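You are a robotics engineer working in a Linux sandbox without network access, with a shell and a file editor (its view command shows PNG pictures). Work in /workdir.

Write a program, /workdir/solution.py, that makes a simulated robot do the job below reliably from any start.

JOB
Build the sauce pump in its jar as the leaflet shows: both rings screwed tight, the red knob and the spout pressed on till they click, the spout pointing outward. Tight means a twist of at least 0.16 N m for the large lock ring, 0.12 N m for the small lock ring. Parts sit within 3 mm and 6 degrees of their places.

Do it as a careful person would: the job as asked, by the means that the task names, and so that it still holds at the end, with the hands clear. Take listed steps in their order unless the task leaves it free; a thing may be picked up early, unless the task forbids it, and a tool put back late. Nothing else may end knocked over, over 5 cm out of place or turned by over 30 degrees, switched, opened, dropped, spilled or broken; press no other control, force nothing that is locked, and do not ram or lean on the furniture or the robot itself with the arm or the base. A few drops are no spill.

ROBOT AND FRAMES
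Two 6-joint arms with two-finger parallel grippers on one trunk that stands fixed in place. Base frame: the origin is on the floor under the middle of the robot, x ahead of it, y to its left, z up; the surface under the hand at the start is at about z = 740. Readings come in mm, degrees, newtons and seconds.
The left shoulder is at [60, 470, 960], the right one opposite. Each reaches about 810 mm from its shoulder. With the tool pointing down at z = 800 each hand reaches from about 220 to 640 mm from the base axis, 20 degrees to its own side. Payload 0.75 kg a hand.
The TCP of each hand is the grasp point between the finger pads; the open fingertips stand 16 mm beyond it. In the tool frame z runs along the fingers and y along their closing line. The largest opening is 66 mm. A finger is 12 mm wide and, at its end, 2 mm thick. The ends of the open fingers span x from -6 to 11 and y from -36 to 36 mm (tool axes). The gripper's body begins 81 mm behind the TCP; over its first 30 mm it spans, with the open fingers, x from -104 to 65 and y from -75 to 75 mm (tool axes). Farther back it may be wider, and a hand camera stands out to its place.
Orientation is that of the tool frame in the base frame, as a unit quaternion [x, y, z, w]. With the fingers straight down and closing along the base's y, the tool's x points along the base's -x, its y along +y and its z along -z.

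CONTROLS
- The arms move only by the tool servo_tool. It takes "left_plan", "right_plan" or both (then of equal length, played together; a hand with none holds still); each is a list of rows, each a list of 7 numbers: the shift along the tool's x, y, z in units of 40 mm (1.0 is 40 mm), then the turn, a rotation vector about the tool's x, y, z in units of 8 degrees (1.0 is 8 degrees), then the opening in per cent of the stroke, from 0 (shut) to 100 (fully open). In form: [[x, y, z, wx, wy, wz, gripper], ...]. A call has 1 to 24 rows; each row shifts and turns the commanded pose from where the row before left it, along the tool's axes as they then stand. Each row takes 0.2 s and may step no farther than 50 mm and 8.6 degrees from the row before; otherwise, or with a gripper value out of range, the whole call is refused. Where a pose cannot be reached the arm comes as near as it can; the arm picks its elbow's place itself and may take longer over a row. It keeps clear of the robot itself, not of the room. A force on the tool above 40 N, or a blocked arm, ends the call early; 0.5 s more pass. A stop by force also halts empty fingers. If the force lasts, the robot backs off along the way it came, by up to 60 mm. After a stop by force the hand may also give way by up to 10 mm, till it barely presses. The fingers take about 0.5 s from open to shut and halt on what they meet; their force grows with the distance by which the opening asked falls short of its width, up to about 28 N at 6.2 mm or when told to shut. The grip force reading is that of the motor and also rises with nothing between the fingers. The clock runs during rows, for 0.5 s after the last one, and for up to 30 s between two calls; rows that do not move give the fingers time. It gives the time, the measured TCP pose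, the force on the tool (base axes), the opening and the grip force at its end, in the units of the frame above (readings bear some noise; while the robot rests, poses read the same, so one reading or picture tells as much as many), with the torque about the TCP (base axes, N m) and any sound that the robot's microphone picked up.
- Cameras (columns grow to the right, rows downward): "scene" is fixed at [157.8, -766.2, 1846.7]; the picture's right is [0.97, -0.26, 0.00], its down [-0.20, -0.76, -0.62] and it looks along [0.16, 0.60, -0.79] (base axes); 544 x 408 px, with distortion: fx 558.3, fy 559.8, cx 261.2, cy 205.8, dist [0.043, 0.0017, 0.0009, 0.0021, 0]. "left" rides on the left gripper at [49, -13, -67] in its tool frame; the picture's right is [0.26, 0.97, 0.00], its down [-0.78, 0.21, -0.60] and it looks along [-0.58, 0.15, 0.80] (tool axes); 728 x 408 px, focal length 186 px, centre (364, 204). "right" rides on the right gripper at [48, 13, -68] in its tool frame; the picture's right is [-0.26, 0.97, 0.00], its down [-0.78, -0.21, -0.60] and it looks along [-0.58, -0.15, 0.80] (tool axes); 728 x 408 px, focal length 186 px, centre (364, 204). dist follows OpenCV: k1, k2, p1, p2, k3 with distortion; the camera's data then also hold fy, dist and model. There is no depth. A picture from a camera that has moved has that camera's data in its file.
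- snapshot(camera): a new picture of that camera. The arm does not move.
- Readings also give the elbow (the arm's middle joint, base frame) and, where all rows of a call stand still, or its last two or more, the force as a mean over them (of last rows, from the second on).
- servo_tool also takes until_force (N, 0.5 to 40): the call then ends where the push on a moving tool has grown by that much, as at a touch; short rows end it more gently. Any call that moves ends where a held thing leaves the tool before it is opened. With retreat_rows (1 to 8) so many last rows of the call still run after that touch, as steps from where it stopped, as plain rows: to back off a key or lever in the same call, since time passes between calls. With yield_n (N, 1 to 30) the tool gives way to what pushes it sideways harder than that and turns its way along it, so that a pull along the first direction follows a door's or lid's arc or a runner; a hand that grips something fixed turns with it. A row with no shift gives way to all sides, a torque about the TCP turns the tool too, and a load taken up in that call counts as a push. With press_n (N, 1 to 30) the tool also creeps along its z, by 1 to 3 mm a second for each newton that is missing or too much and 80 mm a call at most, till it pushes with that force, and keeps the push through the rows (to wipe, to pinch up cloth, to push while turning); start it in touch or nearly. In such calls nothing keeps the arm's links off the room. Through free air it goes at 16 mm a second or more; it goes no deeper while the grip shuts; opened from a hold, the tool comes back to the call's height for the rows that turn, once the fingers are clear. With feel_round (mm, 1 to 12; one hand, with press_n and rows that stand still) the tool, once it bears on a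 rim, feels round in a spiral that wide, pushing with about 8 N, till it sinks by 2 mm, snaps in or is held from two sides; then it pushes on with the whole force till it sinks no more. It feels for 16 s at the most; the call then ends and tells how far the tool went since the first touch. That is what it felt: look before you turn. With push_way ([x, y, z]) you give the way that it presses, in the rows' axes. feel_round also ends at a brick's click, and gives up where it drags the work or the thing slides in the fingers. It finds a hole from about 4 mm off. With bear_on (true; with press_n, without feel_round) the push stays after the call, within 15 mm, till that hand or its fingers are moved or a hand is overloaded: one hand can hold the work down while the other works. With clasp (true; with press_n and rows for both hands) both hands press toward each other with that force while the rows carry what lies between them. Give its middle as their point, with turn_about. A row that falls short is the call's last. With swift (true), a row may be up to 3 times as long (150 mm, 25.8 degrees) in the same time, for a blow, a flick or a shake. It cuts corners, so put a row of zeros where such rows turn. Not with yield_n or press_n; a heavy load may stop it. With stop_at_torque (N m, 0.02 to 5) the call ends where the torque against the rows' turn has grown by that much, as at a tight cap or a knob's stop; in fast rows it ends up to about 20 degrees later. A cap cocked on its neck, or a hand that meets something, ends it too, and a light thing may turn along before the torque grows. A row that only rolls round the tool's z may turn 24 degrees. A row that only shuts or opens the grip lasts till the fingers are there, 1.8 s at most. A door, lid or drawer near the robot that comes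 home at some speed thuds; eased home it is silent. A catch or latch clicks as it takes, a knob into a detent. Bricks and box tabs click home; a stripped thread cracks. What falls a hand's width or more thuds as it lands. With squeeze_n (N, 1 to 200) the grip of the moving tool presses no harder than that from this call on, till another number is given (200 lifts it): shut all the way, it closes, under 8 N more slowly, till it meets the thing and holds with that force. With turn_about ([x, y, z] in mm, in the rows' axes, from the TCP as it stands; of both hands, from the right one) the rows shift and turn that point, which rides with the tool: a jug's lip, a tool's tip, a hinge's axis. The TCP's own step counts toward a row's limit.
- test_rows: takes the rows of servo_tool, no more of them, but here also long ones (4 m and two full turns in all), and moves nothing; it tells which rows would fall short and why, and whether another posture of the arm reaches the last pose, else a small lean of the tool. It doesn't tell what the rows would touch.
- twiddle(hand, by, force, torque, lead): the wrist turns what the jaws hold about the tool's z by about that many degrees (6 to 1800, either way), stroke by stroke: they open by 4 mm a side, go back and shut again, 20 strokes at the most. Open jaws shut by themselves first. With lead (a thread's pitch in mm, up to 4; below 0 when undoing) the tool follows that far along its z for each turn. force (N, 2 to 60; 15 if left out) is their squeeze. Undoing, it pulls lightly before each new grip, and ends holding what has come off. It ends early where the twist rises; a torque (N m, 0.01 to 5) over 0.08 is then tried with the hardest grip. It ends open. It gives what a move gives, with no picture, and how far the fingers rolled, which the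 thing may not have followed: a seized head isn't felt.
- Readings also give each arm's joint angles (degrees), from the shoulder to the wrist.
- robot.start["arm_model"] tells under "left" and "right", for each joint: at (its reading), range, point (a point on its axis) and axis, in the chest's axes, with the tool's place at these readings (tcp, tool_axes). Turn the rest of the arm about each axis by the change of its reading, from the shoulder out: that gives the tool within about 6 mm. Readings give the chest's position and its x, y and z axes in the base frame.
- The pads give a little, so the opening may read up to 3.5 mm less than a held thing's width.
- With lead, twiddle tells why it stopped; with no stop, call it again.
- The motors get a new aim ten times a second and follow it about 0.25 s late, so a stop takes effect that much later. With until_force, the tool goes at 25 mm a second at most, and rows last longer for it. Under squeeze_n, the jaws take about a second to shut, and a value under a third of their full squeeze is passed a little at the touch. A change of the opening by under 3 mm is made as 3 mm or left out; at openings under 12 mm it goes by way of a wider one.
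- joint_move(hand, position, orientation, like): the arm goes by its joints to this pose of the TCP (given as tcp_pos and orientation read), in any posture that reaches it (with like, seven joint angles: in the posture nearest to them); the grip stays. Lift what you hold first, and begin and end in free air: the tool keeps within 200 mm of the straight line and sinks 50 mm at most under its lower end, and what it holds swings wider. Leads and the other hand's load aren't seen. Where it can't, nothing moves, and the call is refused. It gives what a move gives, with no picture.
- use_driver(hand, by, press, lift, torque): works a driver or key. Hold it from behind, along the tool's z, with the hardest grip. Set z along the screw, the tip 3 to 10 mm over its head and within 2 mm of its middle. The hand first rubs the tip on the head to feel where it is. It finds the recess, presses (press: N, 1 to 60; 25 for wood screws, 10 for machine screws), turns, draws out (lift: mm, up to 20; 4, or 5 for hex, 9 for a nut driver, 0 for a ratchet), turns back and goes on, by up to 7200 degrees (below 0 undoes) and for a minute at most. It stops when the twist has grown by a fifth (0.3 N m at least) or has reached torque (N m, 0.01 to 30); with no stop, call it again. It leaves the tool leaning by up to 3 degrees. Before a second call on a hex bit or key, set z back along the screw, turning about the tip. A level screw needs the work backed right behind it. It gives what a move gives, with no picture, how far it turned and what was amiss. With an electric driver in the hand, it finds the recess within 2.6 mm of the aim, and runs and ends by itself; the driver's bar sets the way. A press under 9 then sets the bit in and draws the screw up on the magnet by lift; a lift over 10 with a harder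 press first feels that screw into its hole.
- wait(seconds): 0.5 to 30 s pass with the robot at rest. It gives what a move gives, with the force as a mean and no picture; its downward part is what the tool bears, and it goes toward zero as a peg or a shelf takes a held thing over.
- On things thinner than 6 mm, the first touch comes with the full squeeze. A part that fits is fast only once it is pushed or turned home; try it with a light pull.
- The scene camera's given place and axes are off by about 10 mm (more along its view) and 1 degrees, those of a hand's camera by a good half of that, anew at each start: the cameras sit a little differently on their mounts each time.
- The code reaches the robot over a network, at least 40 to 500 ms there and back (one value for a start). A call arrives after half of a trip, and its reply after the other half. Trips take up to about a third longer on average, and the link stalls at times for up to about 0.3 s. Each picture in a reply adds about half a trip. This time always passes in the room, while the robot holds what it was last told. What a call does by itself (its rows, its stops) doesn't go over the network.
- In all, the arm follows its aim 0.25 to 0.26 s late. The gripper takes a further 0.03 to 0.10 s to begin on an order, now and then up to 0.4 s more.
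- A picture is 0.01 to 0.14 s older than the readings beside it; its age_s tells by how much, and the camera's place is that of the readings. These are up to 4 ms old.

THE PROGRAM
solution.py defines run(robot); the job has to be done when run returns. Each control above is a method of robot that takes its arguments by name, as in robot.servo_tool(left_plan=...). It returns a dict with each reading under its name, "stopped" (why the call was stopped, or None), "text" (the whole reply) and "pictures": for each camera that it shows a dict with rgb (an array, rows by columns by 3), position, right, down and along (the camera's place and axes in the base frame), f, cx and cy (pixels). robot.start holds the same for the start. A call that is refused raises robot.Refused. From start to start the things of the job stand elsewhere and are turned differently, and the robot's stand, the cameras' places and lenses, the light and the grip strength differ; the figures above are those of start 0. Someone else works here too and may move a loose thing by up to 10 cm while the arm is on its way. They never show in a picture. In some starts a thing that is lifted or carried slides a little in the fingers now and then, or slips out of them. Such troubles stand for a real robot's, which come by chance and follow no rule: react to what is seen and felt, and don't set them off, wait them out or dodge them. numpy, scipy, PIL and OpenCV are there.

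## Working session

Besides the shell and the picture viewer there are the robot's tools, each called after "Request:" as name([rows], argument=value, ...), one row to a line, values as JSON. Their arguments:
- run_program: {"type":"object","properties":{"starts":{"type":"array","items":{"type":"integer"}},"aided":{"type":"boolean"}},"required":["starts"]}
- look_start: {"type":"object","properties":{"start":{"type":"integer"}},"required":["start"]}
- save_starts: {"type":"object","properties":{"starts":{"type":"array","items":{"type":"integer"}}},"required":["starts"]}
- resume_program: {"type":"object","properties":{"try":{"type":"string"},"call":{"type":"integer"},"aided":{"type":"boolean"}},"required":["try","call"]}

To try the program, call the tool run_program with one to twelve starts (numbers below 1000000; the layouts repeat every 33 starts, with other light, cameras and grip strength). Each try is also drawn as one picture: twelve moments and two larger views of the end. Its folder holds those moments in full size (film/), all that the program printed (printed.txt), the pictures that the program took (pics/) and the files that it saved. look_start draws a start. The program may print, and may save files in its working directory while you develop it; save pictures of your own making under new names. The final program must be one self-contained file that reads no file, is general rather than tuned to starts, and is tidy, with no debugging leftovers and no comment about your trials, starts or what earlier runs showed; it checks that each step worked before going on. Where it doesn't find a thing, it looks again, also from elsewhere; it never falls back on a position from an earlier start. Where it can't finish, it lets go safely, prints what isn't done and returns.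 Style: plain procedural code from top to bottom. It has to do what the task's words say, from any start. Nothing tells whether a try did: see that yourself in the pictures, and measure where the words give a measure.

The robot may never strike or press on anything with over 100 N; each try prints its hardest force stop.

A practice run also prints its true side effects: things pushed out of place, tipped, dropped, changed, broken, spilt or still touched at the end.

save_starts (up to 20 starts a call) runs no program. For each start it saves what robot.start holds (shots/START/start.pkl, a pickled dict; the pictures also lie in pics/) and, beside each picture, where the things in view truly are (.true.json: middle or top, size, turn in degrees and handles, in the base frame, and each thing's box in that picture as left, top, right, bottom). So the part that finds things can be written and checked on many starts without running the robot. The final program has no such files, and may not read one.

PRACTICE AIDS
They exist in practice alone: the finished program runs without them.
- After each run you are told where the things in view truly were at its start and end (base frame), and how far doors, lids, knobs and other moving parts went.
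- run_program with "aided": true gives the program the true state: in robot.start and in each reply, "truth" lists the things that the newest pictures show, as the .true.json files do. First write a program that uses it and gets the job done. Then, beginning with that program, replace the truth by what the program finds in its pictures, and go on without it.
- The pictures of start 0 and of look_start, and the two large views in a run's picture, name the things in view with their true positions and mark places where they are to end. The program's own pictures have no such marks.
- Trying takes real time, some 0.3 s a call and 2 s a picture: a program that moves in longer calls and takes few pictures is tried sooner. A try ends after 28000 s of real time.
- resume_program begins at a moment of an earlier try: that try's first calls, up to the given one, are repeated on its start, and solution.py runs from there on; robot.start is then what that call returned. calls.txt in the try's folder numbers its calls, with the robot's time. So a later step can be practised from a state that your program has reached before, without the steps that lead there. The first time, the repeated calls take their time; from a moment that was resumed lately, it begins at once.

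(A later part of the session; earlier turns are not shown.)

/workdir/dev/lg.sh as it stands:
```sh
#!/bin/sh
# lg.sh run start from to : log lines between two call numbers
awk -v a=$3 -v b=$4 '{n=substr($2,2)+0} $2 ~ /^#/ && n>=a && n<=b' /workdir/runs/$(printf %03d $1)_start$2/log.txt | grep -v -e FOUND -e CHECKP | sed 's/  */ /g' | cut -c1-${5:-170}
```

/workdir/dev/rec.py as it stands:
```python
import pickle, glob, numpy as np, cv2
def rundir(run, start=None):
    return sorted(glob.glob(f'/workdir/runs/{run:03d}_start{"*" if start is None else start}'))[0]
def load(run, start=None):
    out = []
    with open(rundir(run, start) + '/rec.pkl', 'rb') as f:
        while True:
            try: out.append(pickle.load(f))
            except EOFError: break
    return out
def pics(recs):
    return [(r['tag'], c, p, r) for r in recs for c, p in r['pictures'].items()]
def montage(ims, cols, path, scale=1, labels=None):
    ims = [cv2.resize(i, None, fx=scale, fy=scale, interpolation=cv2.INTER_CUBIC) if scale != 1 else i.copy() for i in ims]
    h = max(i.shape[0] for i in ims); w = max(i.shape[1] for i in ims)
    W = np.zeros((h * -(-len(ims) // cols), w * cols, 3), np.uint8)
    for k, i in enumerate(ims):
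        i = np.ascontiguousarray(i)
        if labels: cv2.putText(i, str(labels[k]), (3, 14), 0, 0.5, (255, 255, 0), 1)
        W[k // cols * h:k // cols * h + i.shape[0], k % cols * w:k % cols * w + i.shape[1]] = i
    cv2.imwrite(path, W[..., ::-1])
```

View /workdir/runs/044_start108/film.png

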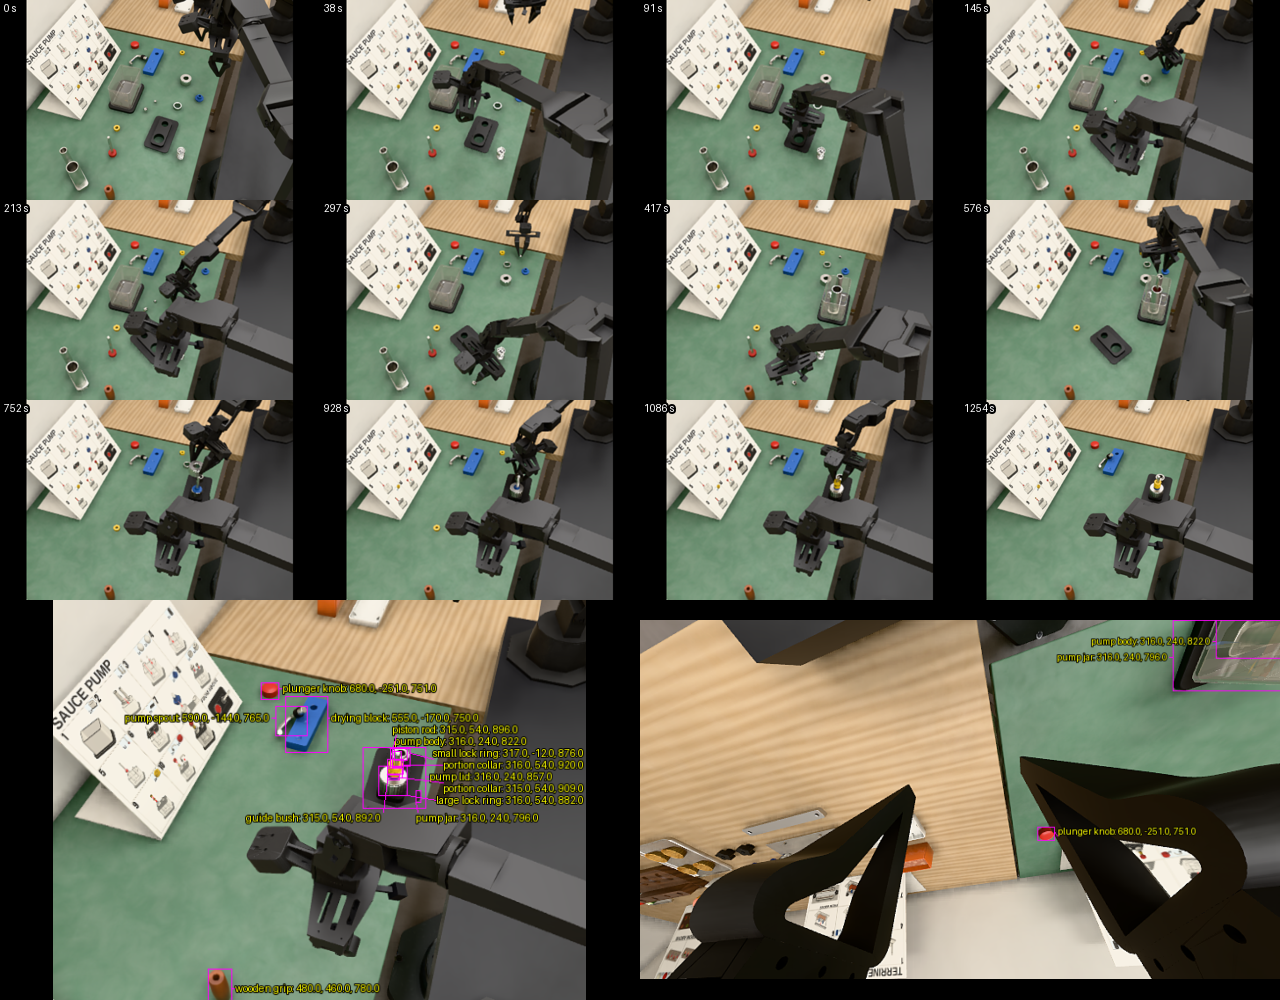

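```bash
cd /workdir; for d in runs/038_* runs/042_* runs/043_* runs/044_*; do [ -f $d/log.txt ] && echo "$d picks $(grep -c PICK $d/log.txt): $(grep -e TROUBLE -e 'left the tool' $d/log.txt | sed 's/.*#//; s/TROUBLE//; s/; the commanded.*//' | cut -c1-70 | uniq -f1 | tr '\n' '|')"; done; cat dev/slips.py; cat dev/offl.py
```

```text
runs/038_start100 picks 16: 
runs/038_start103 picks 14: 
runs/038_start104 picks 16: 
runs/038_start106 picks 16: 
runs/038_start107 picks 12: 
runs/038_start99 picks 13: 
runs/042_start101 picks 18: 84  the jar is not where it was|479  the large ring does not get tight|
runs/042_start103 picks 16: 
runs/042_start105 picks 63: 715  the spout cannot be picked up|
runs/042_start107 picks 19: 290    >> servo_tool stopped in row 4 (right hand): the held thing lef|290  the large ring is not in the fingers|565  the spout does not show in its place|633    >> servo_tool stopped in row 13 (right hand): the held thing le|633  the right hand was stopped: stopped in row 13 (right hand): the h|687  the spout does not sit right|
runs/042_start110 picks 0: 95  the spout is not to be seen|
runs/042_start111 picks 20: 175  the jar is not where it was|661  the spout does not go in|702  the spout does not sit right|733  the spout does not show in its place|786  the spout cannot be picked up|
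runs/042_start117 picks 17: 553  the spout does not show in its place|
runs/042_start120 picks 16: 592  the spout does not show in its place|
runs/043_start105 picks 18: 
runs/043_start107 picks 15: 303    >> servo_tool stopped in row 5 (right hand): the held thing lef|303  the right hand was stopped: stopped in row 5 (right hand): the he|598  the spout has not clicked|
runs/043_start110 picks 15: 
runs/043_start111 picks 18: 
runs/043_start117 picks 15: 
runs/043_start120 picks 16: 
runs/044_start108 picks 19: 96    >> servo_tool stopped in row 4 (right hand): the held thing left|96  the small ring is not in the fingers|623    >> servo_tool stopped in row 5 (right hand): the held thing lef|623  the right hand was stopped: stopped in row 5 (right hand): the he|673  the spout cannot be picked up|
runs/044_start109 picks 16: 
runs/044_start113 picks 18: 126  the jar is not where it was|543  the first collar does not go in|
runs/044_start116 picks 15: 
runs/044_start118 picks 18: 552  the first collar does not go in|
"""slips.py run : in-hand motion by the truth"""
from show import *
import os
run=int(sys.argv[1])
for d in sorted(glob.glob('../runs/%03d_start*'%run)):
    s=int(d.split('start')[-1]); R=load(run,s); prev={h:None for h in HANDS}; n=0; t0=0
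    for i,r in enumerate(R[1:],1):
        if 'clock' not in r or not r.get('truth'): continue
        restore_at(R,i)
        for h in HANDS:
            name=arms[h]['load']
            if not name: prev[h]=None; continue
            T=true_pose(h,joints_for(h,read_pose(r,h))); m=apply(T@arms[h]['grip'],SHAPES[name]['middle'])
            ts=[t for t in r['truth'] if NAMES.get(t['name'])==name or 'collar' in name and 'collar' in t['name']]
            if not ts: continue
            t=min(ts,key=lambda t:np.linalg.norm(t['centre']-m)); c=np.array(t['centre'],float)
            if prev[h] is None: n+=1; t0=r['clock']; prev[h]=(apply(inverse(T),c),t['tilt'],T); continue
            p,tl,T0=prev[h]; dz=(c-apply(T,p))[2]
            if abs(dz)>3 and name!='spout' or abs(dz)>6: print(s,r['n'],r['tag'],'after %.1f s'%(r['clock']-t0),'dz %.1f'%dz,'tilt',tl,t['tilt'],'F',r[h+'_wrist_force'])
            prev[h]=(apply(inverse(T),c),t['tilt'],T)
    print(s,'picks',n)
import sys, time, os; sys.path.insert(0,'/workdir/dev')
from rec import *
import glob
for _f in sorted(glob.glob('/workdir/src/[a-y]_*.py')): exec(compile(open(_f).read(),_f,'exec'),globals())
np.set_printoptions(precision=2, suppress=True, linewidth=200)
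def old_views(R, usecam=False):
    out=[]; last=None
    for h in HANDS:
        arms[h].update(shoulder=np.array([60.,470 if h=='left' else -470,960]),offsets=np.zeros(6),base=np.zeros(3))
        arms[h]['given mount']=arms[h]['mount']=inverse(read_pose(R[0],h))@camera_pose(R[0]['pictures'][h])
        ms=[inverse(read_pose(R[i-1],h))@camera_pose(r['pictures'][h]) for i,r in enumerate(R) if i and h in r['pictures'] and 'clock' in R[i-1]]
        arms[h]['given mount']=arms[h]['mount']=make_pose(np.median([m[:3,3] for m in ms],0),Rotation.from_matrix([m[:3,:3] for m in ms]).mean().as_matrix())
    for r in R:
        if 'clock' in r: last=r
        for h,p in r['pictures'].items():
            if h=='scene': continue
            T=camera_pose(p)@inverse(arms[h]['given mount'])
            if not usecam: T[:3,3]=last[h+'_tcp_pos']
            out.append(place_view(dict(hand=h,rgb=p['rgb'],f=p['f'],centre=np.array([p['cx']-.5,p['cy']-.5]),joints=joints_for(h,T),tag=r['tag'],things={},truth=r.get('truth'),width=last[h+'_grip_width'])))
    return out
def check_marks(V,truth):
    E=[]
    for t in truth:
        if t['name'] not in ('portion collar','plunger knob','guide bush'): continue
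        c=np.array(t['centre']); c[2]=np.mean(t['foot_top_z']); A=np.zeros((3,3));b=np.zeros(3);n=0
        for v in V:
            im=v['rgb'].astype(float); r,g,bl=im[...,0],im[...,1],im[...,2]
            m={'portion collar':(r>g*1.02)&(g>bl*1.9)&(g>r*.6)&(r>60),'plunger knob':(r>1.7*g)&(r>50),'guide bush':(bl>g*1.15)&(bl>1.5*r)&(bl>30)}[t['name']]
            u=project(v,c); k,lab,st,ce=cv2.connectedComponentsWithStats(m.astype(np.uint8))
            if k<2 or not(30<u[0]<700 and 20<u[1]<150): continue
            i=1+np.argmin(np.linalg.norm(ce[1:]-u,axis=1))
            if np.linalg.norm(ce[i]-u)>5 or st[i,4]<40: continue
            d=v['pose'][:3,:3]@pixel_rays(v,st[i,:2]+st[i,2:4]/2-.5); P=np.eye(3)-np.outer(d,d); A+=P;b+=P@v['pose'][:3,3];n+=1
        if n>3: E.append(np.linalg.solve(A,b)-c)
    return np.array(E)
REF={26:{'left':[.87,.02,.01,1.33,3.34,-1.44,-.93,-2.27,2.32,-.18,.11,-.33],'right':[1.54,.08,-.05,-.42,-3.52,2.48,-6.59,-.15,-.88,.57,-.65,.63]},
     0:{'left':[.03,-.15,-.11,-1.16,-.83,-1.74,-4.57,7.63,1.66,.55,-.26,-.4],'right':[.86,-.05,-.01,-3.36,.47,.47,-.06,-2.62,-3.93,.21,-.11,0]}}
def use_ref(s,V):
    for h in HANDS:
        v=np.array(REF[s][h],float); v[:6]=np.radians(v[:6]); v[9:]=np.radians(v[9:])
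        arms[h]['offsets']=v[:6]; arms[h]['mount']=arms[h]['given mount']@small_pose(v[6:])
    for v in V: place_view(v)
def crop(v,c,r,n=400,gamma=0.7):
    u=project(v,np.array(c,float)); d=np.linalg.norm(np.array(c)-v['pose'][:3,3]); R=r*v['f']/((np.array(c)-v['pose'][:3,3])@v['pose'][:3,2]); k=n/2/R
    M=np.array([[k,0,n/2-k*u[0]],[0,k,n/2-k*u[1]]])
    im=cv2.warpAffine(v['rgb'],M,(n,n),flags=cv2.INTER_CUBIC)
    return (255*(im/255.)**gamma).astype(np.uint8),M
def reset_cal():
    for h in HANDS: arms[h].update(offsets=np.zeros(6),base=np.zeros(3),mount=arms[h]['given mount'])
def show_cal():
    for h in HANDS:
        m=inverse(arms[h]['given mount'])@arms[h]['mount']
        print(' ',h[0],np.degrees(arms[h]['offsets']),m[:3,3],np.degrees(Rotation.from_matrix(m[:3,:3]).as_rotvec()))
class _Rob: pass
def new_views(R, cal=None):
    rob=_Rob(); rob.start=R[0]; start_arms(rob); out=[]
    if cal:
        for h in HANDS: arms[h].update(cal[h])
    for r in R:
        if 'clock' in r: take_readings(r)
        for h,p in r['pictures'].items():
            if h!='scene': out.append({**view_of(h,p),'tag':r['tag'],'truth':r.get('truth'),'n':r['n']})
    return out
import pickle
NAMES = {'pump jar': 'jar', 'pump body': 'body', 'large valve ball': 'large ball', 'small valve ball': 'small ball', 'pump spring': 'spring',
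         'piston rod': 'rod', 'pump lid': 'lid', 'guide bush': 'bush', 'portion collar': 'first collar', 'portion collar 2': 'second collar',
         'large lock ring': 'large ring', 'small lock ring': 'small ring', 'plunger knob': 'knob', 'pump spout': 'spout'}
def log(*a): pass
def ps(pose): return '%s yaw %.1f tilt %.1f' % (pose[:3, 3], np.degrees(yaw_of(pose)), tilt_of(pose))
def sv(s):
    V,T,A=pickle.load(open(f'/workdir/tmp/sv_{s}.pkl','rb')); places.clear(); built.clear()
    for h in HANDS: arms[h].update(A[h])
    state['view']=V[0]
    return V,{NAMES.get(k,k):t for k,t in T.items()}
def det(s):
    V,T=sv(s); p,_,state['clutter'],state['mat'],state['mat tone']=pickle.load(open(f'/workdir/tmp/det_{s}.pkl','rb')); places.update(p); return V,T
```

```bash
cd /workdir; dev/lg.sh 44 108 87 112 170; grep -n "TROUBLE" runs/044_start113/log.txt runs/044_start118/log.txt
```

```text
 151.0 #87 refit bush [ 315.69 -180.69 739.86] yaw -15.0 tilt 0.0 moved [-1.28 -0.02 -0.43] share 0.48 n 138
 151.0 #87 sighted bush share 0.48 colour 1.00
 151.0 #87 truth bush [316.0, -184.0, 751.0] yaw 171.0 tilt 0
 151.0 #87 STATION [318. 24. 740.09] ['small ring', 'large ball', 'small ball'] left
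 151.0 #87 PICK small ring right cost 6.6 [376.87 44.62 761.55] yaw -120.0 tilt 168.0 [0. 0. 0.]
 157.5 #89 refit small ring [377.49 46.58 740.09] yaw 0.0 tilt 0.0 moved [ 0.45 1.68 -1.28] share 0.40 n 126
 157.5 #89 sighted small ring share 0.40 colour 1.00
 157.5 #89 truth small ring [380.0, 44.0, 747.0] yaw 14.0 tilt 0
 160.1 #91 refit small ring [377.87 46.92 739.02] yaw 0.0 tilt 0.0 moved [ 0.38 0.34 -1.07] share 0.44 n 135
 160.1 #91 sighted small ring share 0.44 colour 1.00
 160.1 #91 truth small ring [380.0, 44.0, 747.0] yaw 14.0 tilt 0
 165.0 #94 settled 0 [0.49 0.11 0.43]
 166.9 #95 width 32.0 32.9
 166.9 #96 >> servo_tool stopped in row 4 (right hand): the held thing left the tool; the commanded pose is now the measured one ['stopped in row 4 (right hand): the held
 169.7 #96 TROUBLE the small ring is not in the fingers
 176.2 #100 SEARCH small ring [377.99 46.97 770.52]
 194.5 #109 found 0.5862409461823612 [377.51 40.37 740.81] yaw 0.1 tilt 0.9
 194.5 #109 truth small ring [380.0, 40.0, 747.0] yaw 16.0 tilt 0
 194.5 #109 STATION [318. 24. 740.09] ['large ball', 'small ball', 'small ring'] left
 194.5 #109 PICK small ring right cost 6.5 [377.34 40.2 760.46] yaw -119.9 tilt 168.0 [0. 0. 0.]
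 206.3 #112 refit small ring [378. 42.64 739.15] yaw 0.1 tilt 0.0 moved [ 0.5 2.15 -1.13] share 0.41 n 129
 206.3 #112 sighted small ring share 0.41 colour 1.00
 206.3 #112 truth small ring [380.0, 40.0, 747.0] yaw 16.0 tilt 0
runs/044_start113/log.txt:102: 285.4 #126 TROUBLE the jar is not where it was
runs/044_start113/log.txt:502:1153.9 #543 TROUBLE the first collar does not go in
runs/044_start118/log.txt:513: 971.1 #552 TROUBLE the first collar does not go in
```

```bash
cd /workdir; dev/lg.sh 44 113 112 150 150; echo; dev/lg.sh 44 113 518 575 150
```

```text
 253.1 #113 refit jar [314.26 13.85 741.81] yaw 93.4 tilt 0.0 moved [0.17 0.31 0.67] share 0.58 n 106
 253.1 #113 sighted jar share 0.58 colour 0.23
 253.1 #113 truth jar [318.0, 12.0, 796.0] yaw -86.0 tilt 0
 253.1 #113 PICK body left cost 6.7 [579.17 247. 869.69] yaw 172.6 tilt 168.0 [0. 0. 0.]
 265.2 #116 refit body [549.91 242.91 740.41] yaw -172.1 tilt 0.0 moved [-0.13 0.1 -0.11] share 0.51 n 133
 265.2 #116 sighted body share 0.51 colour 0.02
 265.2 #116 truth body [551.0, 244.0, 806.0] yaw -172.0 tilt 0
 267.9 #118 refit body [550.14 242.71 740.43] yaw -172.2 tilt 0.0 moved [-0.2 0.23 0.02] share 0.48 n 135
 267.9 #118 sighted body share 0.48 colour 0.03
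 267.9 #118 truth body [551.0, 244.0, 806.0] yaw -172.0 tilt 0
 273.7 #121 settled 0 [-0.2 -0.15 0.47]
 275.2 #122 width 34.5 33.1
 277.2 #124 in hand body [ 0.28 -0.2 0.04] [ 0.19 -1.12 0.03] share 0.45 n 155
 285.4 #126 in hand body [-0.02 -0.05 -1.3 ] [-0. 0.46 0.28] share 0.39 n 155
 285.4 #126 pump [311.99 12.87 756.65] yaw 92.8 tilt 0.0 moved [-0.84 2.32 0.03] share 0.25 n 47
 285.4 #126 pump [311.96 12.78 756.68] yaw 92.8 tilt 0.0 moved [-0.08 0.04 0.03] share 0.26 n 47
 285.4 #126 TROUBLE the jar is not where it was
 289.9 #129 in hand body [-0.02 -0.02 -0.01] [0.05 0.1 0.05] share 0.36 n 155
 289.9 #129 PARK body [345. 345. 740.62] yaw 165.0 tilt 0.0
 296.9 #131 in hand body [-0.01 0.04 1.3 ] [ 0.04 -1.48 -0.07] share 0.49 n 157
 303.8 #134 set [344.82 344.49 740. ] yaw 164.9 tilt 0.1 [-0.8 1.4 3.7]
 307.8 #137 refit body [342.9 345.05 739.88] yaw 165.0 tilt 0.0 moved [ 1.89 -0.06 -0.74] share 0.50 n 125
 307.8 #137 sighted body share 0.50 colour 0.44
 307.8 #137 truth body [345.0, 344.0, 806.0] yaw 165.0 tilt 0
 323.8 #145 pump [302.11 14.44 756.59] yaw 91.0 tilt 0.0 moved [ 2.13 9.75 -0.03] share 0.06 n 560
 323.8 #145 pump [301.76 14.58 756.6 ] yaw 90.5 tilt 0.0 moved [0.15 0.35 0.01] share 0.07 n 562
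 323.8 #145 SEARCH jar [301.76 14.58 796.6 ]

1082.4 #519 in hand first collar [-0.09 0.02 0.14] [ 0.01 -0.48 0. ] share 0.49 n 81
1082.4 #519 pump [313.82 2.02 756.8 ] yaw -87.2 tilt 0.0 moved [0.14 0.07 0.18] share 0.38 n 483
1082.4 #519 pump [314.4 1.72 756.92] yaw -87.8 tilt 0.0 moved [0.32 0.57 0.12] share 0.42 n 266
1082.4 #519 refit rod [313.57 32.01 842.56] yaw -27.6 tilt 1.9 moved [ 0.08 -0.15 -0. ] share 0.34 n 46
1094.6 #526 settled 3 [-0.49 0.91 -0.81]
1094.6 #526 GATE first collar 197.5 err [ 0.01 -1.23 -3.84] tilt 1 lean -15
1096.5 #527 past gate 201.7 [1.7 4.4 9.4]
1096.5 #528 >> servo_tool None ['the right tool went since the first touch: [1.0, -3.8, -0.1]']
1113.9 #528 felt 201.8 [-2.1 -3.7 1.2]
1113.9 #528 truth first collar [314.0, 33.0, 960.0] yaw -156.0 tilt 2
1119.4 #532 in hand first collar [0.11 0.03 0.54] [ 0.05 0.53 -0. ] share 0.62 n 83
1119.4 #532 pump [314.37 2.72 756.89] yaw -87.1 tilt 0.0 moved [-0.99 0.01 0.27] share 0.40 n 272
1119.4 #532 pump [314.16 2.55 757.04] yaw -87.0 tilt 0.0 moved [ 0.15 -0.22 0.15] share 0.43 n 141
1119.4 #532 refit rod [312.27 32.83 842.66] yaw -26.8 tilt 2.2 moved [-0.55 -0.27 0. ] share 0.16 n 44
1122.5 #534 in hand first collar [-0.01 0.03 0.07] [ 0. -0.59 -0. ] share 0.47 n 82
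1122.5 #534 pump [314.31 2.65 756.93] yaw -87.1 tilt 0.0 moved [-0.09 0.15 0.31] share 0.40 n 507
1122.5 #534 pump [314.33 2.5 757.23] yaw -87.3 tilt 0.0 moved [0.14 0.01 0.31] share 0.43 n 273
1122.5 #534 refit rod [312.14 32.66 842.85] yaw -27.1 tilt 2.4 moved [-0.34 -0.32 0. ] share 0.15 n 52
1134.5 #541 settled 3 [-1.06 0.77 -0.77]
1134.5 #541 GATE first collar 197.5 err [ 0.14 -1.63 -3.88] tilt 2 lean -15
1136.6 #542 past gate 201.7 [ 1.6 5.4 10.1]
1136.6 #543 >> servo_tool None ['the right tool went since the first touch: [1.7, -2.0, -0.4]']
1153.9 #543 felt 201.5 [-2.1 -5.6 2.2]
1153.9 #543 truth first collar [313.0, 36.0, 959.0] yaw -159.0 tilt 7
1153.9 #543 TROUBLE the first collar does not go in
1157.8 #546 in hand first collar [-0.09 0.07 -0.1 ] [-0.05 0.12 0.01] share 0.50 n 83
1157.8 #546 PARK first collar [ 345. -210. 740.62] yaw 60.0 tilt 0.0
1169.1 #550 in hand first collar [ 0.08 0.02 -0.25] [ 0.03 0.47 -0. ] share 0.50 n 81
1175.6 #553 set [ 345.43 -209.73 742.73] yaw 59.7 tilt 0.2 [-3.1 -1.4 9.4]
1179.6 #556 refit first collar [ 346.34 -209.81 741.21] yaw 60.0 tilt 0.0 moved [ 1.3 -0.44 0.59] share 0.49 n 78
1179.6 #556 sighted first collar share 0.49 colour 0.97
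1179.6 #556 truth first collar [349.0, -211.0, 745.0] yaw 17.0 tilt 0
1183.1 #557 PICK first collar right cost 7.4 [ 346.5 -210.09 759.88] yaw -60.0 tilt 168.0 [0. 0. 0.]
1188.5 #559 refit first collar [ 346.46 -210.05 741.51] yaw 60.0 tilt 0.0 moved [-0.15 -0.23 0.3 ] share 0.66 n 89
1188.5 #559 sighted first collar share 0.66 colour 0.69
1188.5 #559 truth first collar [349.0, -211.0, 745.0] yaw 17.0 tilt 0
1191.0 #561 refit first collar [ 346.33 -210.22 741.5 ] yaw 60.0 tilt 0.0 moved [-0.21 0.03 -0.01] share 0.63 n 94
1191.0 #561 sighted first collar share 0.63 colour 0.65
1191.0 #561 truth first collar [349.0, -211.0, 745.0] yaw 17.0 tilt 0
1196.7 #564 settled 0 [0.07 0.05 0.34]
1198.3 #565 width 22.2 32.6
1200.2 #567 in hand first collar [ 0.52 0.25 -0.18] [ 0.06 0.44 -0. ] share 0.49 n 78
1206.0 #569 in hand first collar [ 0.05 0.1 -0.55] [-0. -0.58 0. ] share 0.39 n 78
1206.0 #569 pump [314.96 2.87 756.96] yaw -87.1 tilt 0.0 moved [-0.34 0.64 0.35] share 0.37 n 297
1206.0 #569 pump [315.04 2.7 757.19] yaw -87.3 tilt 0.0 moved [0.17 0.07 0.22] share 0.40 n 160
1206.0 #569 refit rod [312.91 32.6 842.77] yaw -27.1 tilt 2.3 moved [ 0.16 -0.21 -0.04] share 0.07 n 39
1210.2 #571 in hand first collar [ 0.07 0.02 -0.09] [ 0.03 -0.34 -0. ] share 0.42 n 78
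1210.2 #571 pump [314.6 2.58 757.33] yaw -87.0 tilt 0.0 moved [ 0.1 -0.45 0.71] share 0.34 n 520
1210.2 #571 pump [314.77 2.54 757.69] yaw -87.3 tilt 0.0 moved [0.05 0.17 0.37] share 0.37 n 282
1210.2 #571 refit rod [313. 31.51 843.27] yaw -27.1 tilt 1.9 moved [ 0.75 -0.66 -0.04] share 0.15 n 82
```

```bash
cd /workdir; dev/lg.sh 44 118 527 585 150
```

```text
 906.7 #527 in hand first collar [ 0.02 0.01 -0.58] [0.03 0.55 0. ] share 0.39 n 85
 906.7 #527 pump [318.74 14.56 756.73] yaw -84.8 tilt 0.0 moved [-0.21 0.9 0.24] share 0.35 n 168
 906.7 #527 pump [318.48 14.55 756.76] yaw -84.7 tilt 0.0 moved [-0.02 -0.26 0.03] share 0.39 n 88
 906.7 #527 refit rod [314.69 45.25 841.14] yaw -24.8 tilt 2.0 moved [-0.51 0.14 -0.01] share 0.22 n 47
 909.4 #529 in hand first collar [ 0.02 0.02 -0. ] [0.03 0.16 0. ] share 0.37 n 85
 909.4 #529 pump [318.9 14.57 756.91] yaw -84.8 tilt 0.0 moved [0.02 0.42 0.41] share 0.30 n 411
 909.4 #529 pump [318.39 14.65 756.89] yaw -84.7 tilt 0.0 moved [-0.13 -0.5 -0.02] share 0.33 n 217
 909.4 #529 refit rod [314.53 45.4 841.26] yaw -24.8 tilt 2.0 moved [-0.1 0.01 -0.01] share 0.30 n 83
 918.0 #535 settled 3 [-0.42 -0.25 -0.78]
 918.0 #535 GATE first collar 197.5 err [ 1.87 -0.22 -2.87] tilt 0 lean 12
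 919.6 #536 past gate 200.2 [ 2.7 5. 13.3]
 919.6 #537 >> servo_tool None ['the right tool went since the first touch: [-0.9, -0.5, -0.2]']
 936.7 #537 felt 200.0 [-1.4 -4.6 7.5]
 936.7 #537 truth first collar [312.0, 55.0, 959.0] yaw -118.0 tilt 5
 940.8 #541 in hand first collar [ 0.06 0.08 -0.09] [0.03 0.06 0. ] share 0.36 n 85
 940.8 #541 pump [319.22 14.91 756.64] yaw -84.2 tilt 0.0 moved [-0.18 0.85 0.14] share 0.30 n 148
 940.8 #541 pump [319.03 14.77 756.67] yaw -84.2 tilt 0.0 moved [ 0.12 -0.2 0.03] share 0.33 n 74
 940.8 #541 refit rod [314.75 45.62 841.04] yaw -24.2 tilt 2.1 moved [-0.15 0.08 0.01] share 0.29 n 44
 943.0 #543 in hand first collar [ 0.04 0.01 -0.09] [0.04 0.06 0. ] share 0.35 n 85
 943.0 #543 pump [319.06 14.66 756.87] yaw -84.9 tilt 0.0 moved [0.11 0.01 0.37] share 0.30 n 379
 943.0 #543 pump [318.64 14.56 756.86] yaw -84.9 tilt 0.0 moved [ 0.06 -0.43 -0. ] share 0.33 n 197
 943.0 #543 refit rod [314.76 45.64 841.28] yaw -25.0 tilt 2.1 moved [-0.07 0.16 0.04] share 0.24 n 85
 952.4 #550 settled 3 [ 0.81 -0.08 -0.55]
 952.4 #550 GATE first collar 197.5 err [ 1.07 -0.59 -2.1 ] tilt 6 lean 13
 954.1 #551 past gate 200.2 [3.6 5.5 7.2]
 954.1 #552 >> servo_tool None ['the right tool went since the first touch: [0.4, 0.7, -0.2]']
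 971.1 #552 felt 199.7 [ 2.3 1.9 11.1]
 971.1 #552 truth first collar [313.0, 55.0, 959.0] yaw -118.0 tilt 3
 971.1 #552 TROUBLE the first collar does not go in
 974.3 #555 in hand first collar [ 0.04 0.01 -0.01] [0.03 0.09 0. ] share 0.37 n 85
 974.3 #555 PARK first collar [ 435. -165. 740.5] yaw -135.0 tilt 0.0
 980.6 #558 in hand first collar [ 0.06 -0.02 -0.11] [0.03 0.37 0. ] share 0.33 n 85
 985.6 #561 set [ 435.04 -164.61 742.35] yaw -134.8 tilt 0.4 [-2. -0.1 8.6]
 989.0 #564 refit first collar [ 435.78 -164.47 741.31] yaw -135.0 tilt 0.0 moved [-1.64 -0.28 0.82] share 0.57 n 87
 989.0 #564 sighted first collar share 0.57 colour 0.70
 989.0 #564 truth first collar [437.0, -160.0, 745.0] yaw -168.0 tilt 0
 991.8 #565 PICK first collar right cost 7.4 [ 435.46 -164.56 759.99] yaw -165.0 tilt 168.0 [0. 0. 0.]
 994.3 #567 refit first collar [ 435.42 -164.22 742.18] yaw -135.0 tilt 0.0 moved [ 0.07 -0.44 0.87] share 0.65 n 90
 994.3 #567 sighted first collar share 0.65 colour 0.71
 994.3 #567 truth first collar [437.0, -160.0, 745.0] yaw -168.0 tilt 0
 996.1 #569 refit first collar [ 435.1 -164.15 742.86] yaw -135.0 tilt 0.0 moved [ 0.18 -0.27 0.68] share 0.71 n 101
 996.1 #569 sighted first collar share 0.71 colour 0.66
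 996.1 #569 truth first collar [437.0, -160.0, 745.0] yaw -168.0 tilt 0
1000.4 #572 settled 0 [-0.97 -0.36 -0.39]
1001.7 #573 width 22.1 33.2
1003.3 #575 in hand first collar [ 0.39 0.3 -0.2 ] [ 0.18 0.98 -0.03] share 0.46 n 85
1009.3 #577 in hand first collar [ 0.02 -0.04 0.05] [ 0.05 -0.04 -0. ] share 0.39 n 85
1009.3 #577 pump [319.08 14.41 756.87] yaw -85.3 tilt 0.0 moved [0.19 0.43 0.37] share 0.40 n 295
1009.3 #577 pump [319.01 14.36 756.9 ] yaw -85.3 tilt 0.0 moved [ 0.04 -0.08 0.04] share 0.35 n 158
1009.3 #577 refit rod [315.4 44.35 841.36] yaw -25.4 tilt 2.0 moved [ 0.52 -1. 0.03] share 0.31 n 37
1012.4 #579 in hand first collar [ 0.02 -0.01 -0.12] [ 0.07 0.06 -0. ] share 0.42 n 85
1012.4 #579 pump [319.17 14.53 756.9 ] yaw -85.4 tilt 0.0 moved [-0.15 0.18 0.41] share 0.35 n 528
1012.4 #579 pump [318.97 14.44 756.93] yaw -85.4 tilt 0.0 moved [ 0.07 -0.21 0.03] share 0.32 n 283
1012.4 #579 refit rod [315.81 44.22 841.37] yaw -25.4 tilt 1.8 moved [ 0.47 -0.01 -0.03] share 0.23 n 73
```

```bash
cd /workdir/dev; cat hist.py tr.py zoom.py; python3 hist.py 44 118 520 600 "piston rod" "portion collar" "portion collar 2" "pump body" | cut -c1-220 | head -60; python3 show.py 44 118 527 529 541 543 -z
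```

```text
"""hist.py run start name.. : changes of the truth"""
from rec import *
import sys
R=load(int(sys.argv[1]),int(sys.argv[2])); last={}
a,b=[int(x) for x in sys.argv[3:5]]
for r in R:
    out=[]
    for t in r.get('truth') or []:
        if any(k in t['name'] for k in sys.argv[5:]):
            v=tuple(t['centre'])+(t['yaw'],t['tilt'])
            if a<=r['n']<=b and (t['name'] not in last or abs(np.subtract(v,last[t['name']])).max()>0.9): out.append('%s %s'%(t['name'].split()[-1],' '.join('%g'%x for x in v))); last[t['name']]=v
    if out: print(r['n'],r['tag'],'|'.join(out))
"""tr.py run start n0 n1 : trace of calls"""
from show import *
a=sys.argv[1:]; R=load(int(a[0]),int(a[1]))
for i,r in enumerate(R):
    if int(a[2])<=r['n']<=int(a[3]) and 'clock' in r:
        restore_at(R,i); k=r['call'][1]
        for h in HANDS:
            if h+'_plan' in k or '-b' in a:
                q=joints_for(h,read_pose(r,h)); P=true_pose(h,q)
                print(r['n'],r['clock'],h[0],'rows',len(k.get(h+'_plan',[])),'pad',apply(P,PAD).round(1),'q',np.degrees(q).round(1),'F',r[h+'_wrist_force'],'w',r[h+'_grip_width'],'lag',np.degrees(arms[h]['lag']).round(1))
"""zoom.py run start name radius n1 n2 ... [-r] : crops round a part"""
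from show import *
a=sys.argv[1:]; R=load(int(a[0]),int(a[1])); name=a[2].split('@')[0]; rad=float(a[3]); ns=[int(x) for x in a[4:] if x.isdigit()]; ims=[]
for n in ns:
    v=view_at(R,n,True); P=places[name]; c=apply(P,eval(a[2].split('@')[1]) if '@' in a[2] else SHAPES[name]['middle'])
    im,M=crop(v,c,rad,450,.6)
    if '-r' not in a:
        for nm,Q in places.items():
            if np.linalg.norm(Q[:3,3]-c)<200:
                for p in project(v,apply(Q,visible_edges(SHAPES[nm],Q,v,[nm])[:,:3]))@M[:,:2].T+M[:,2]:
                    if abs(p).max()<999: cv2.circle(im,(int(p[0]*16),int(p[1]*16)),16,(255,0,255),-1,cv2.LINE_AA,4)
    ims.append(im)
montage(ims,min(3,len(ims)),'/workdir/tmp/o.png',labels=ns)
520 pick first collar body 318 18 822 -85 0|rod 315 48 896 26 0|collar 642 -47 745 140 0|collar 421 -311 745 -97 0
521 pick first collar collar 642 -47 745 140 0|collar 421 -311 745 -97 0
522 pick first collar collar 642 -47 745 140 0|collar 421 -311 745 -97 0
523 pick first collar collar 642 -47 745 140 0|collar 421 -311 746 -96 0
524 pick first collar collar 642 -47 745 140 0|collar 421 -310 772 -96 0
525 pick first collar collar 642 -47 745 140 0|collar 421 -310 772 -96 0
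526 put first collar collar 642 -47 745 140 0|collar 320 67 982 -121 1
527 put first collar collar 642 -47 745 140 0|collar 320 68 983 -121 0
528 put first collar collar 642 -47 745 140 0|collar 313 51 970 -121 0
529 put first collar collar 642 -47 745 140 0|collar 313 51 970 -121 0
530 put first collar collar 642 -47 745 140 0|collar 310 53 968 -121 1
531 put first collar collar 642 -47 745 140 0|collar 311 51 965 -121 0
532 put first collar rod 316 48 896 26 0|collar 642 -47 745 140 0|collar 311 51 959 -121 1
533 put first collar rod 315 48 896 26 0|collar 642 -47 745 140 0|collar 311 50 961 -121 0
534 put first collar collar 642 -47 745 140 0|collar 311 51 964 -121 1
535 put first collar collar 642 -47 745 140 0|collar 311 51 960 -121 0
536 put first collar body 318 19 822 -85 0|rod 316 49 897 27 1|collar 642 -47 745 140 0|collar 313 56 959 -119 3
537 put first collar rod 316 49 896 27 1|collar 642 -47 745 140 0|collar 312 55 959 -118 5
538 put first collar rod 316 48 896 27 0|collar 642 -47 745 140 0|collar 309 56 977 -118 6
539 put first collar collar 642 -47 745 140 0|collar 310 56 980 -118 5
540 put first collar collar 642 -47 745 140 0|collar 322 69 993 -118 5
541 put first collar collar 642 -47 745 140 0|collar 322 69 993 -118 5
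542 put first collar collar 642 -47 745 140 0|collar 312 53 973 -117 6
543 put first collar collar 642 -47 745 140 0|collar 312 53 973 -117 6
544 put first collar collar 642 -47 745 140 0|collar 311 52 969 -118 6
545 put first collar collar 642 -47 745 140 0|collar 311 52 966 -118 6
546 put first collar collar 642 -47 745 140 0|collar 311 53 959 -118 6
547 put first collar collar 642 -47 745 140 0|collar 310 50 962 -118 6
548 put first collar collar 642 -47 745 140 0|collar 311 52 967 -118 6
549 put first collar collar 642 -47 745 140 0|collar 312 52 962 -118 6
550 put first collar collar 642 -47 745 140 0|collar 312 52 961 -118 6
551 put first collar rod 316 50 897 27 1|collar 642 -47 745 140 0|collar 313 54 959 -118 4
552 put first collar rod 317 50 897 28 1|collar 642 -47 745 140 0|collar 313 55 959 -118 3
553 put first collar collar 642 -47 745 140 0|collar 313 55 959 -118 3
554 put first collar rod 316 48 896 28 0|collar 642 -47 745 140 0|collar 311 54 972 -118 4
555 put first collar collar 642 -47 745 140 0|collar 311 54 972 -118 4
556 park first collar collar 642 -47 745 140 0|collar 312 54 974 -118 4
557 park first collar collar 642 -47 745 140 0|collar 443 -157 775 -168 5
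558 park first collar collar 642 -47 745 140 0|collar 442 -158 775 -168 5
559 park first collar collar 642 -47 745 140 0|collar 439 -159 760 -168 5
560 park first collar collar 642 -47 745 140 0|collar 436 -160 751 -168 5
561 park first collar collar 642 -47 745 140 0|collar 436 -161 746 -168 5
562 park first collar collar 642 -47 745 140 0|collar 437 -160 745 -168 0
563 park first collar collar 642 -47 745 140 0|collar 437 -160 745 -168 0
564 park first collar collar 642 -47 745 140 0|collar 437 -160 745 -168 0
565 park first collar collar 642 -47 745 140 0|collar 437 -160 745 -168 0
566 pick first collar collar 642 -47 745 140 0|collar 437 -160 745 -168 0
567 pick first collar collar 642 -47 745 140 0|collar 437 -160 745 -168 0
568 pick first collar collar 642 -47 745 140 0|collar 437 -160 745 -168 0
569 pick first collar collar 642 -47 745 140 0|collar 437 -160 745 -168 0
570 pick first collar collar 642 -47 745 140 0|collar 437 -160 745 -168 0
571 pick first collar collar 642 -47 745 140 0|collar 437 -160 745 -168 0
572 pick first collar collar 642 -47 745 140 0|collar 437 -160 745 -168 0
573 pick first collar collar 642 -47 745 140 0|collar 437 -159 746 -168 0
574 pick first collar collar 642 -47 745 140 0|collar 436 -159 770 -168 0
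575 pick first collar collar 642 -47 745 140 0|collar 436 -159 770 -168 0
576 put first collar collar 642 -47 745 140 0|collar 225 91 987 -117 1
577 put first collar collar 642 -47 745 140 0|collar 225 91 987 -117 1
578 put first collar collar 642 -47 745 140 0|collar 316 49 970 -118 1
579 put first collar collar 642 -47 745 140 0|collar 316 49 970 -118 1
```

View /workdir/tmp/o.png

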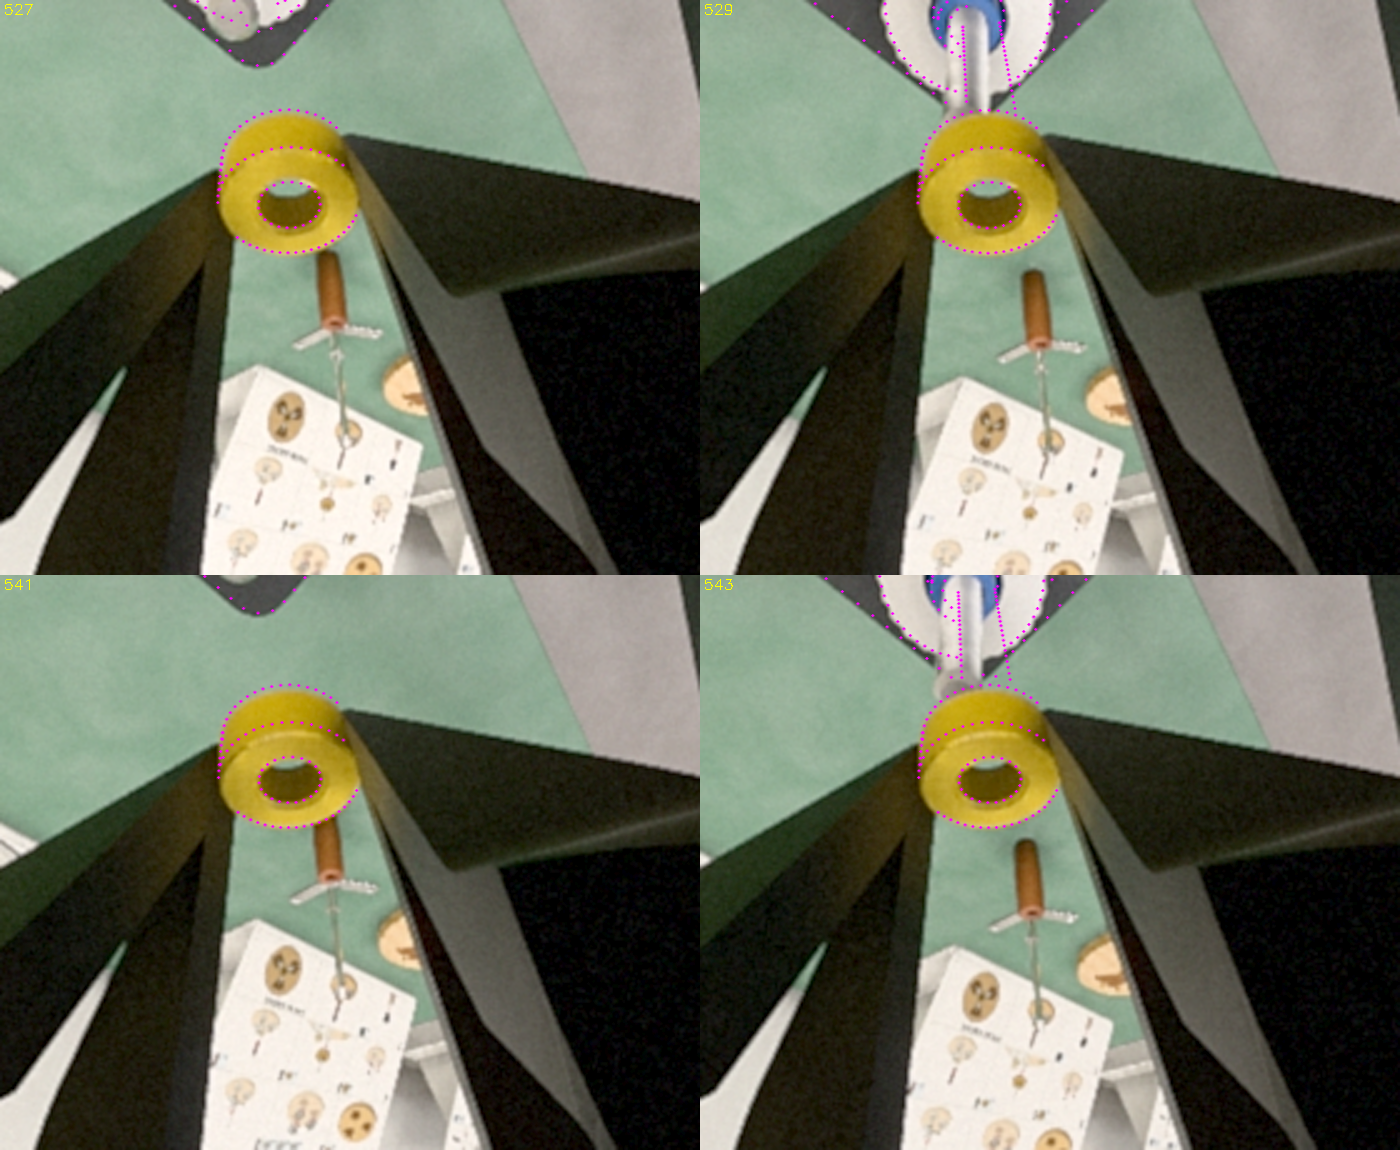

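```bash
cd /workdir/dev; cat gates.py; python3 gates.py 43; python3 gates.py 44
```

```text
"""gates.py run : errors of pump and part at the first gate, in the survey's gauge"""
from show import *
import re
def truth_dict(R,i):
    T={}
    for r in R[:i+1]:
        seen=set()
        for t in r.get('truth') or []:
            n=t['name']+(' 2' if t['name'] in seen else ''); seen.add(t['name']); T[n]=t
    return T
def tr(T,name,near):
    ts=[T[n] for n in T if NAMES.get(n)==name or 'collar' in name and 'collar' in n]
    return min(ts,key=lambda t:np.linalg.norm(t['centre']-near))
def first_ck(run,s):
    return pickle.load(open(sorted(glob.glob('../runs/%03d_start%d/ck_*.pkl'%(run,s)),key=lambda p:int(p.split('_')[-1][:-4]))[0],'rb'))
def gauge(R,ck):
    T=truth_dict(R,44); A=[];B=[]
    for n,P in ck[2].items():
        if n in ROUND or n in('jar','lid'):
            m=apply(P,SHAPES[n]['middle']); A.append(tr(T,n,m)['centre'][:2]); B.append(m[:2])
    A,B=np.array(A),np.array(B); a,b=A-A.mean(0),B-B.mean(0); th=np.arctan2((a[:,0]*b[:,1]-a[:,1]*b[:,0]).sum(),(a*b).sum())
    G=upright(0,0,0,th); G[:2,3]=B.mean(0)-G[:2,:2]@A.mean(0); G[2,3]=ck[0]['table']-740
    return G
if __name__=='__main__':
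  run=int(sys.argv[1]); S={}
  for d in sorted(glob.glob('../runs/%03d_start*'%run)):
    s=int(d.split('start')[-1]); R=load(run,s); ck=first_ck(run,s); G=gauge(R,ck); seen=set(); print(s,'table %.1f'%ck[0]['table'],end='; ')
    for n,name in re.findall(r'#(\d+) +GATE ([a-z ]+) \d',open(d+'/log.txt').read()):
        if name in seen or name in('body','spout'): continue
        seen.add(name); i=[k for k,r in enumerate(R) if r['n']==int(n)][0]; restore_at(R,i if "ball" in name else i+1); T=truth_dict(R,i)
        h=[h for h in HANDS if arms[h]['load']][0]; y=unit(true_pose(h)[:3,1]*[1,1,0]); F=np.array([np.cross(y,UP),y,UP])
        m=middle_of(name); e1=F@(m-apply(G,tr(T,name,m)['centre'])); e2=F@(apply(places['body'],[0,0,66])-apply(G,T['pump body']['centre']))
        S.setdefault(name,[]).append(np.r_[e1,e2,e1-e2])
  print()
  for k,v in S.items(): v=np.array(v); print('%-13s'%k,'part',v[:,:3].mean(0).round(1),v[:,:3].std(0).round(1),'pump',v[:,3:6].mean(0).round(1),v[:,3:6].std(0).round(1),'rel',v[:,6:].mean(0).round(1),v[:,6:].std(0).round(1))
105 table 741.4; 107 table 740.1; 110 table 740.2; 111 table 740.8; 117 table 740.9; 120 table 741.4; 
large ball    part [ 0.3 -0.2  2.5] [1.2 0.7 1.5] pump [-0.8  0.6 -1. ] [1.  1.2 0.4] rel [ 1.1 -0.8  3.4] [1.5 0.9 1.6]
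small ball    part [-1.  -0.4  1.4] [1.5 0.7 4. ] pump [-0.4 -0.2 -0.3] [1.2 0.6 0.6] rel [-0.5 -0.2  1.8] [2.  0.8 3.6]
spring        part [ 0.9  0.7 -2.6] [1.5 1.2 0.8] pump [ 0.4 -0.  -0.6] [0.7 0.4 0.4] rel [ 0.5  0.7 -2. ] [1.  0.9 0.7]
rod           part [ 0.4 -0.2 -1.4] [1.5 0.5 1.1] pump [ 0.1  0.  -0.3] [1.2 0.6 0.2] rel [ 0.3 -0.3 -1.1] [0.7 0.2 0.9]
lid           part [-0.7 -0.7 -0.3] [1.5 0.9 0.7] pump [-0.4 -0.7 -0. ] [0.9 0.6 0. ] rel [-0.2 -0.  -0.3] [0.9 0.7 0.7]
bush          part [ 1.   0.1 -0.1] [0.9 1.  1.2] pump [ 0.7  0.1 -0.1] [1.3 0.9 0.2] rel [0.3 0.  0. ] [0.6 1.  1.1]
large ring    part [-0.6 -0.1 -0.2] [1.7 1.1 1.9] pump [-0.2 -0.4  0. ] [1.  0.9 0.1] rel [-0.4  0.2 -0.2] [1.1 0.8 1.9]
small ring    part [ 0.6 -0.6 -1.3] [0.8 0.9 1. ] pump [ 0.4 -0.5  0.1] [0.9 0.9 0.7] rel [ 0.3 -0.1 -1.4] [0.4 0.3 0.3]
first collar  part [ 0.2  0.4 -1. ] [1.7 0.9 1.5] pump [-0.6  0.3 -0.1] [0.6 0.4 0.4] rel [ 0.8  0.1 -0.9] [1.3 0.5 1.2]
second collar part [-0.4 -0.1  0.2] [1.7 1.  1.7] pump [-0.2  0.1 -0. ] [0.9 0.6 0.4] rel [-0.1 -0.1  0.2] [1.3 0.7 1.4]
knob          part [ 0.3  0.5 -0.6] [1.  0.9 1.3] pump [-0.7  0.1 -0.1] [0.7 0.6 0.2] rel [ 1.   0.5 -0.5] [0.3 0.5 1.1]Traceback (most recent call last):
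  File "/workdir/dev/gates.py", line 27, in <module>
    s=int(d.split('start')[-1]); R=load(run,s); ck=first_ck(run,s); G=gauge(R,ck); seen=set(); print(s,'table %.1f'%ck[0]['table'],end='; ')
                                                   ~~~~~~~~^^^^^^^
  File "/workdir/dev/gates.py", line 15, in first_ck
    return pickle.load(open(sorted(glob.glob('../runs/%03d_start%d/ck_*.pkl'%(run,s)),key=lambda p:int(p.split('_')[-1][:-4]))[0],'rb'))
                            ~~~~~~~~~~~~~~~~~~~~~~~~~~~~~~~~~~~~~~~~~~~~~~~~~~~~~~~~~~~~~~~~~~~~~~~~~~~~~~~~~~~~~~~~~~~~~~~~~~^^^
IndexError: list index out of range
```

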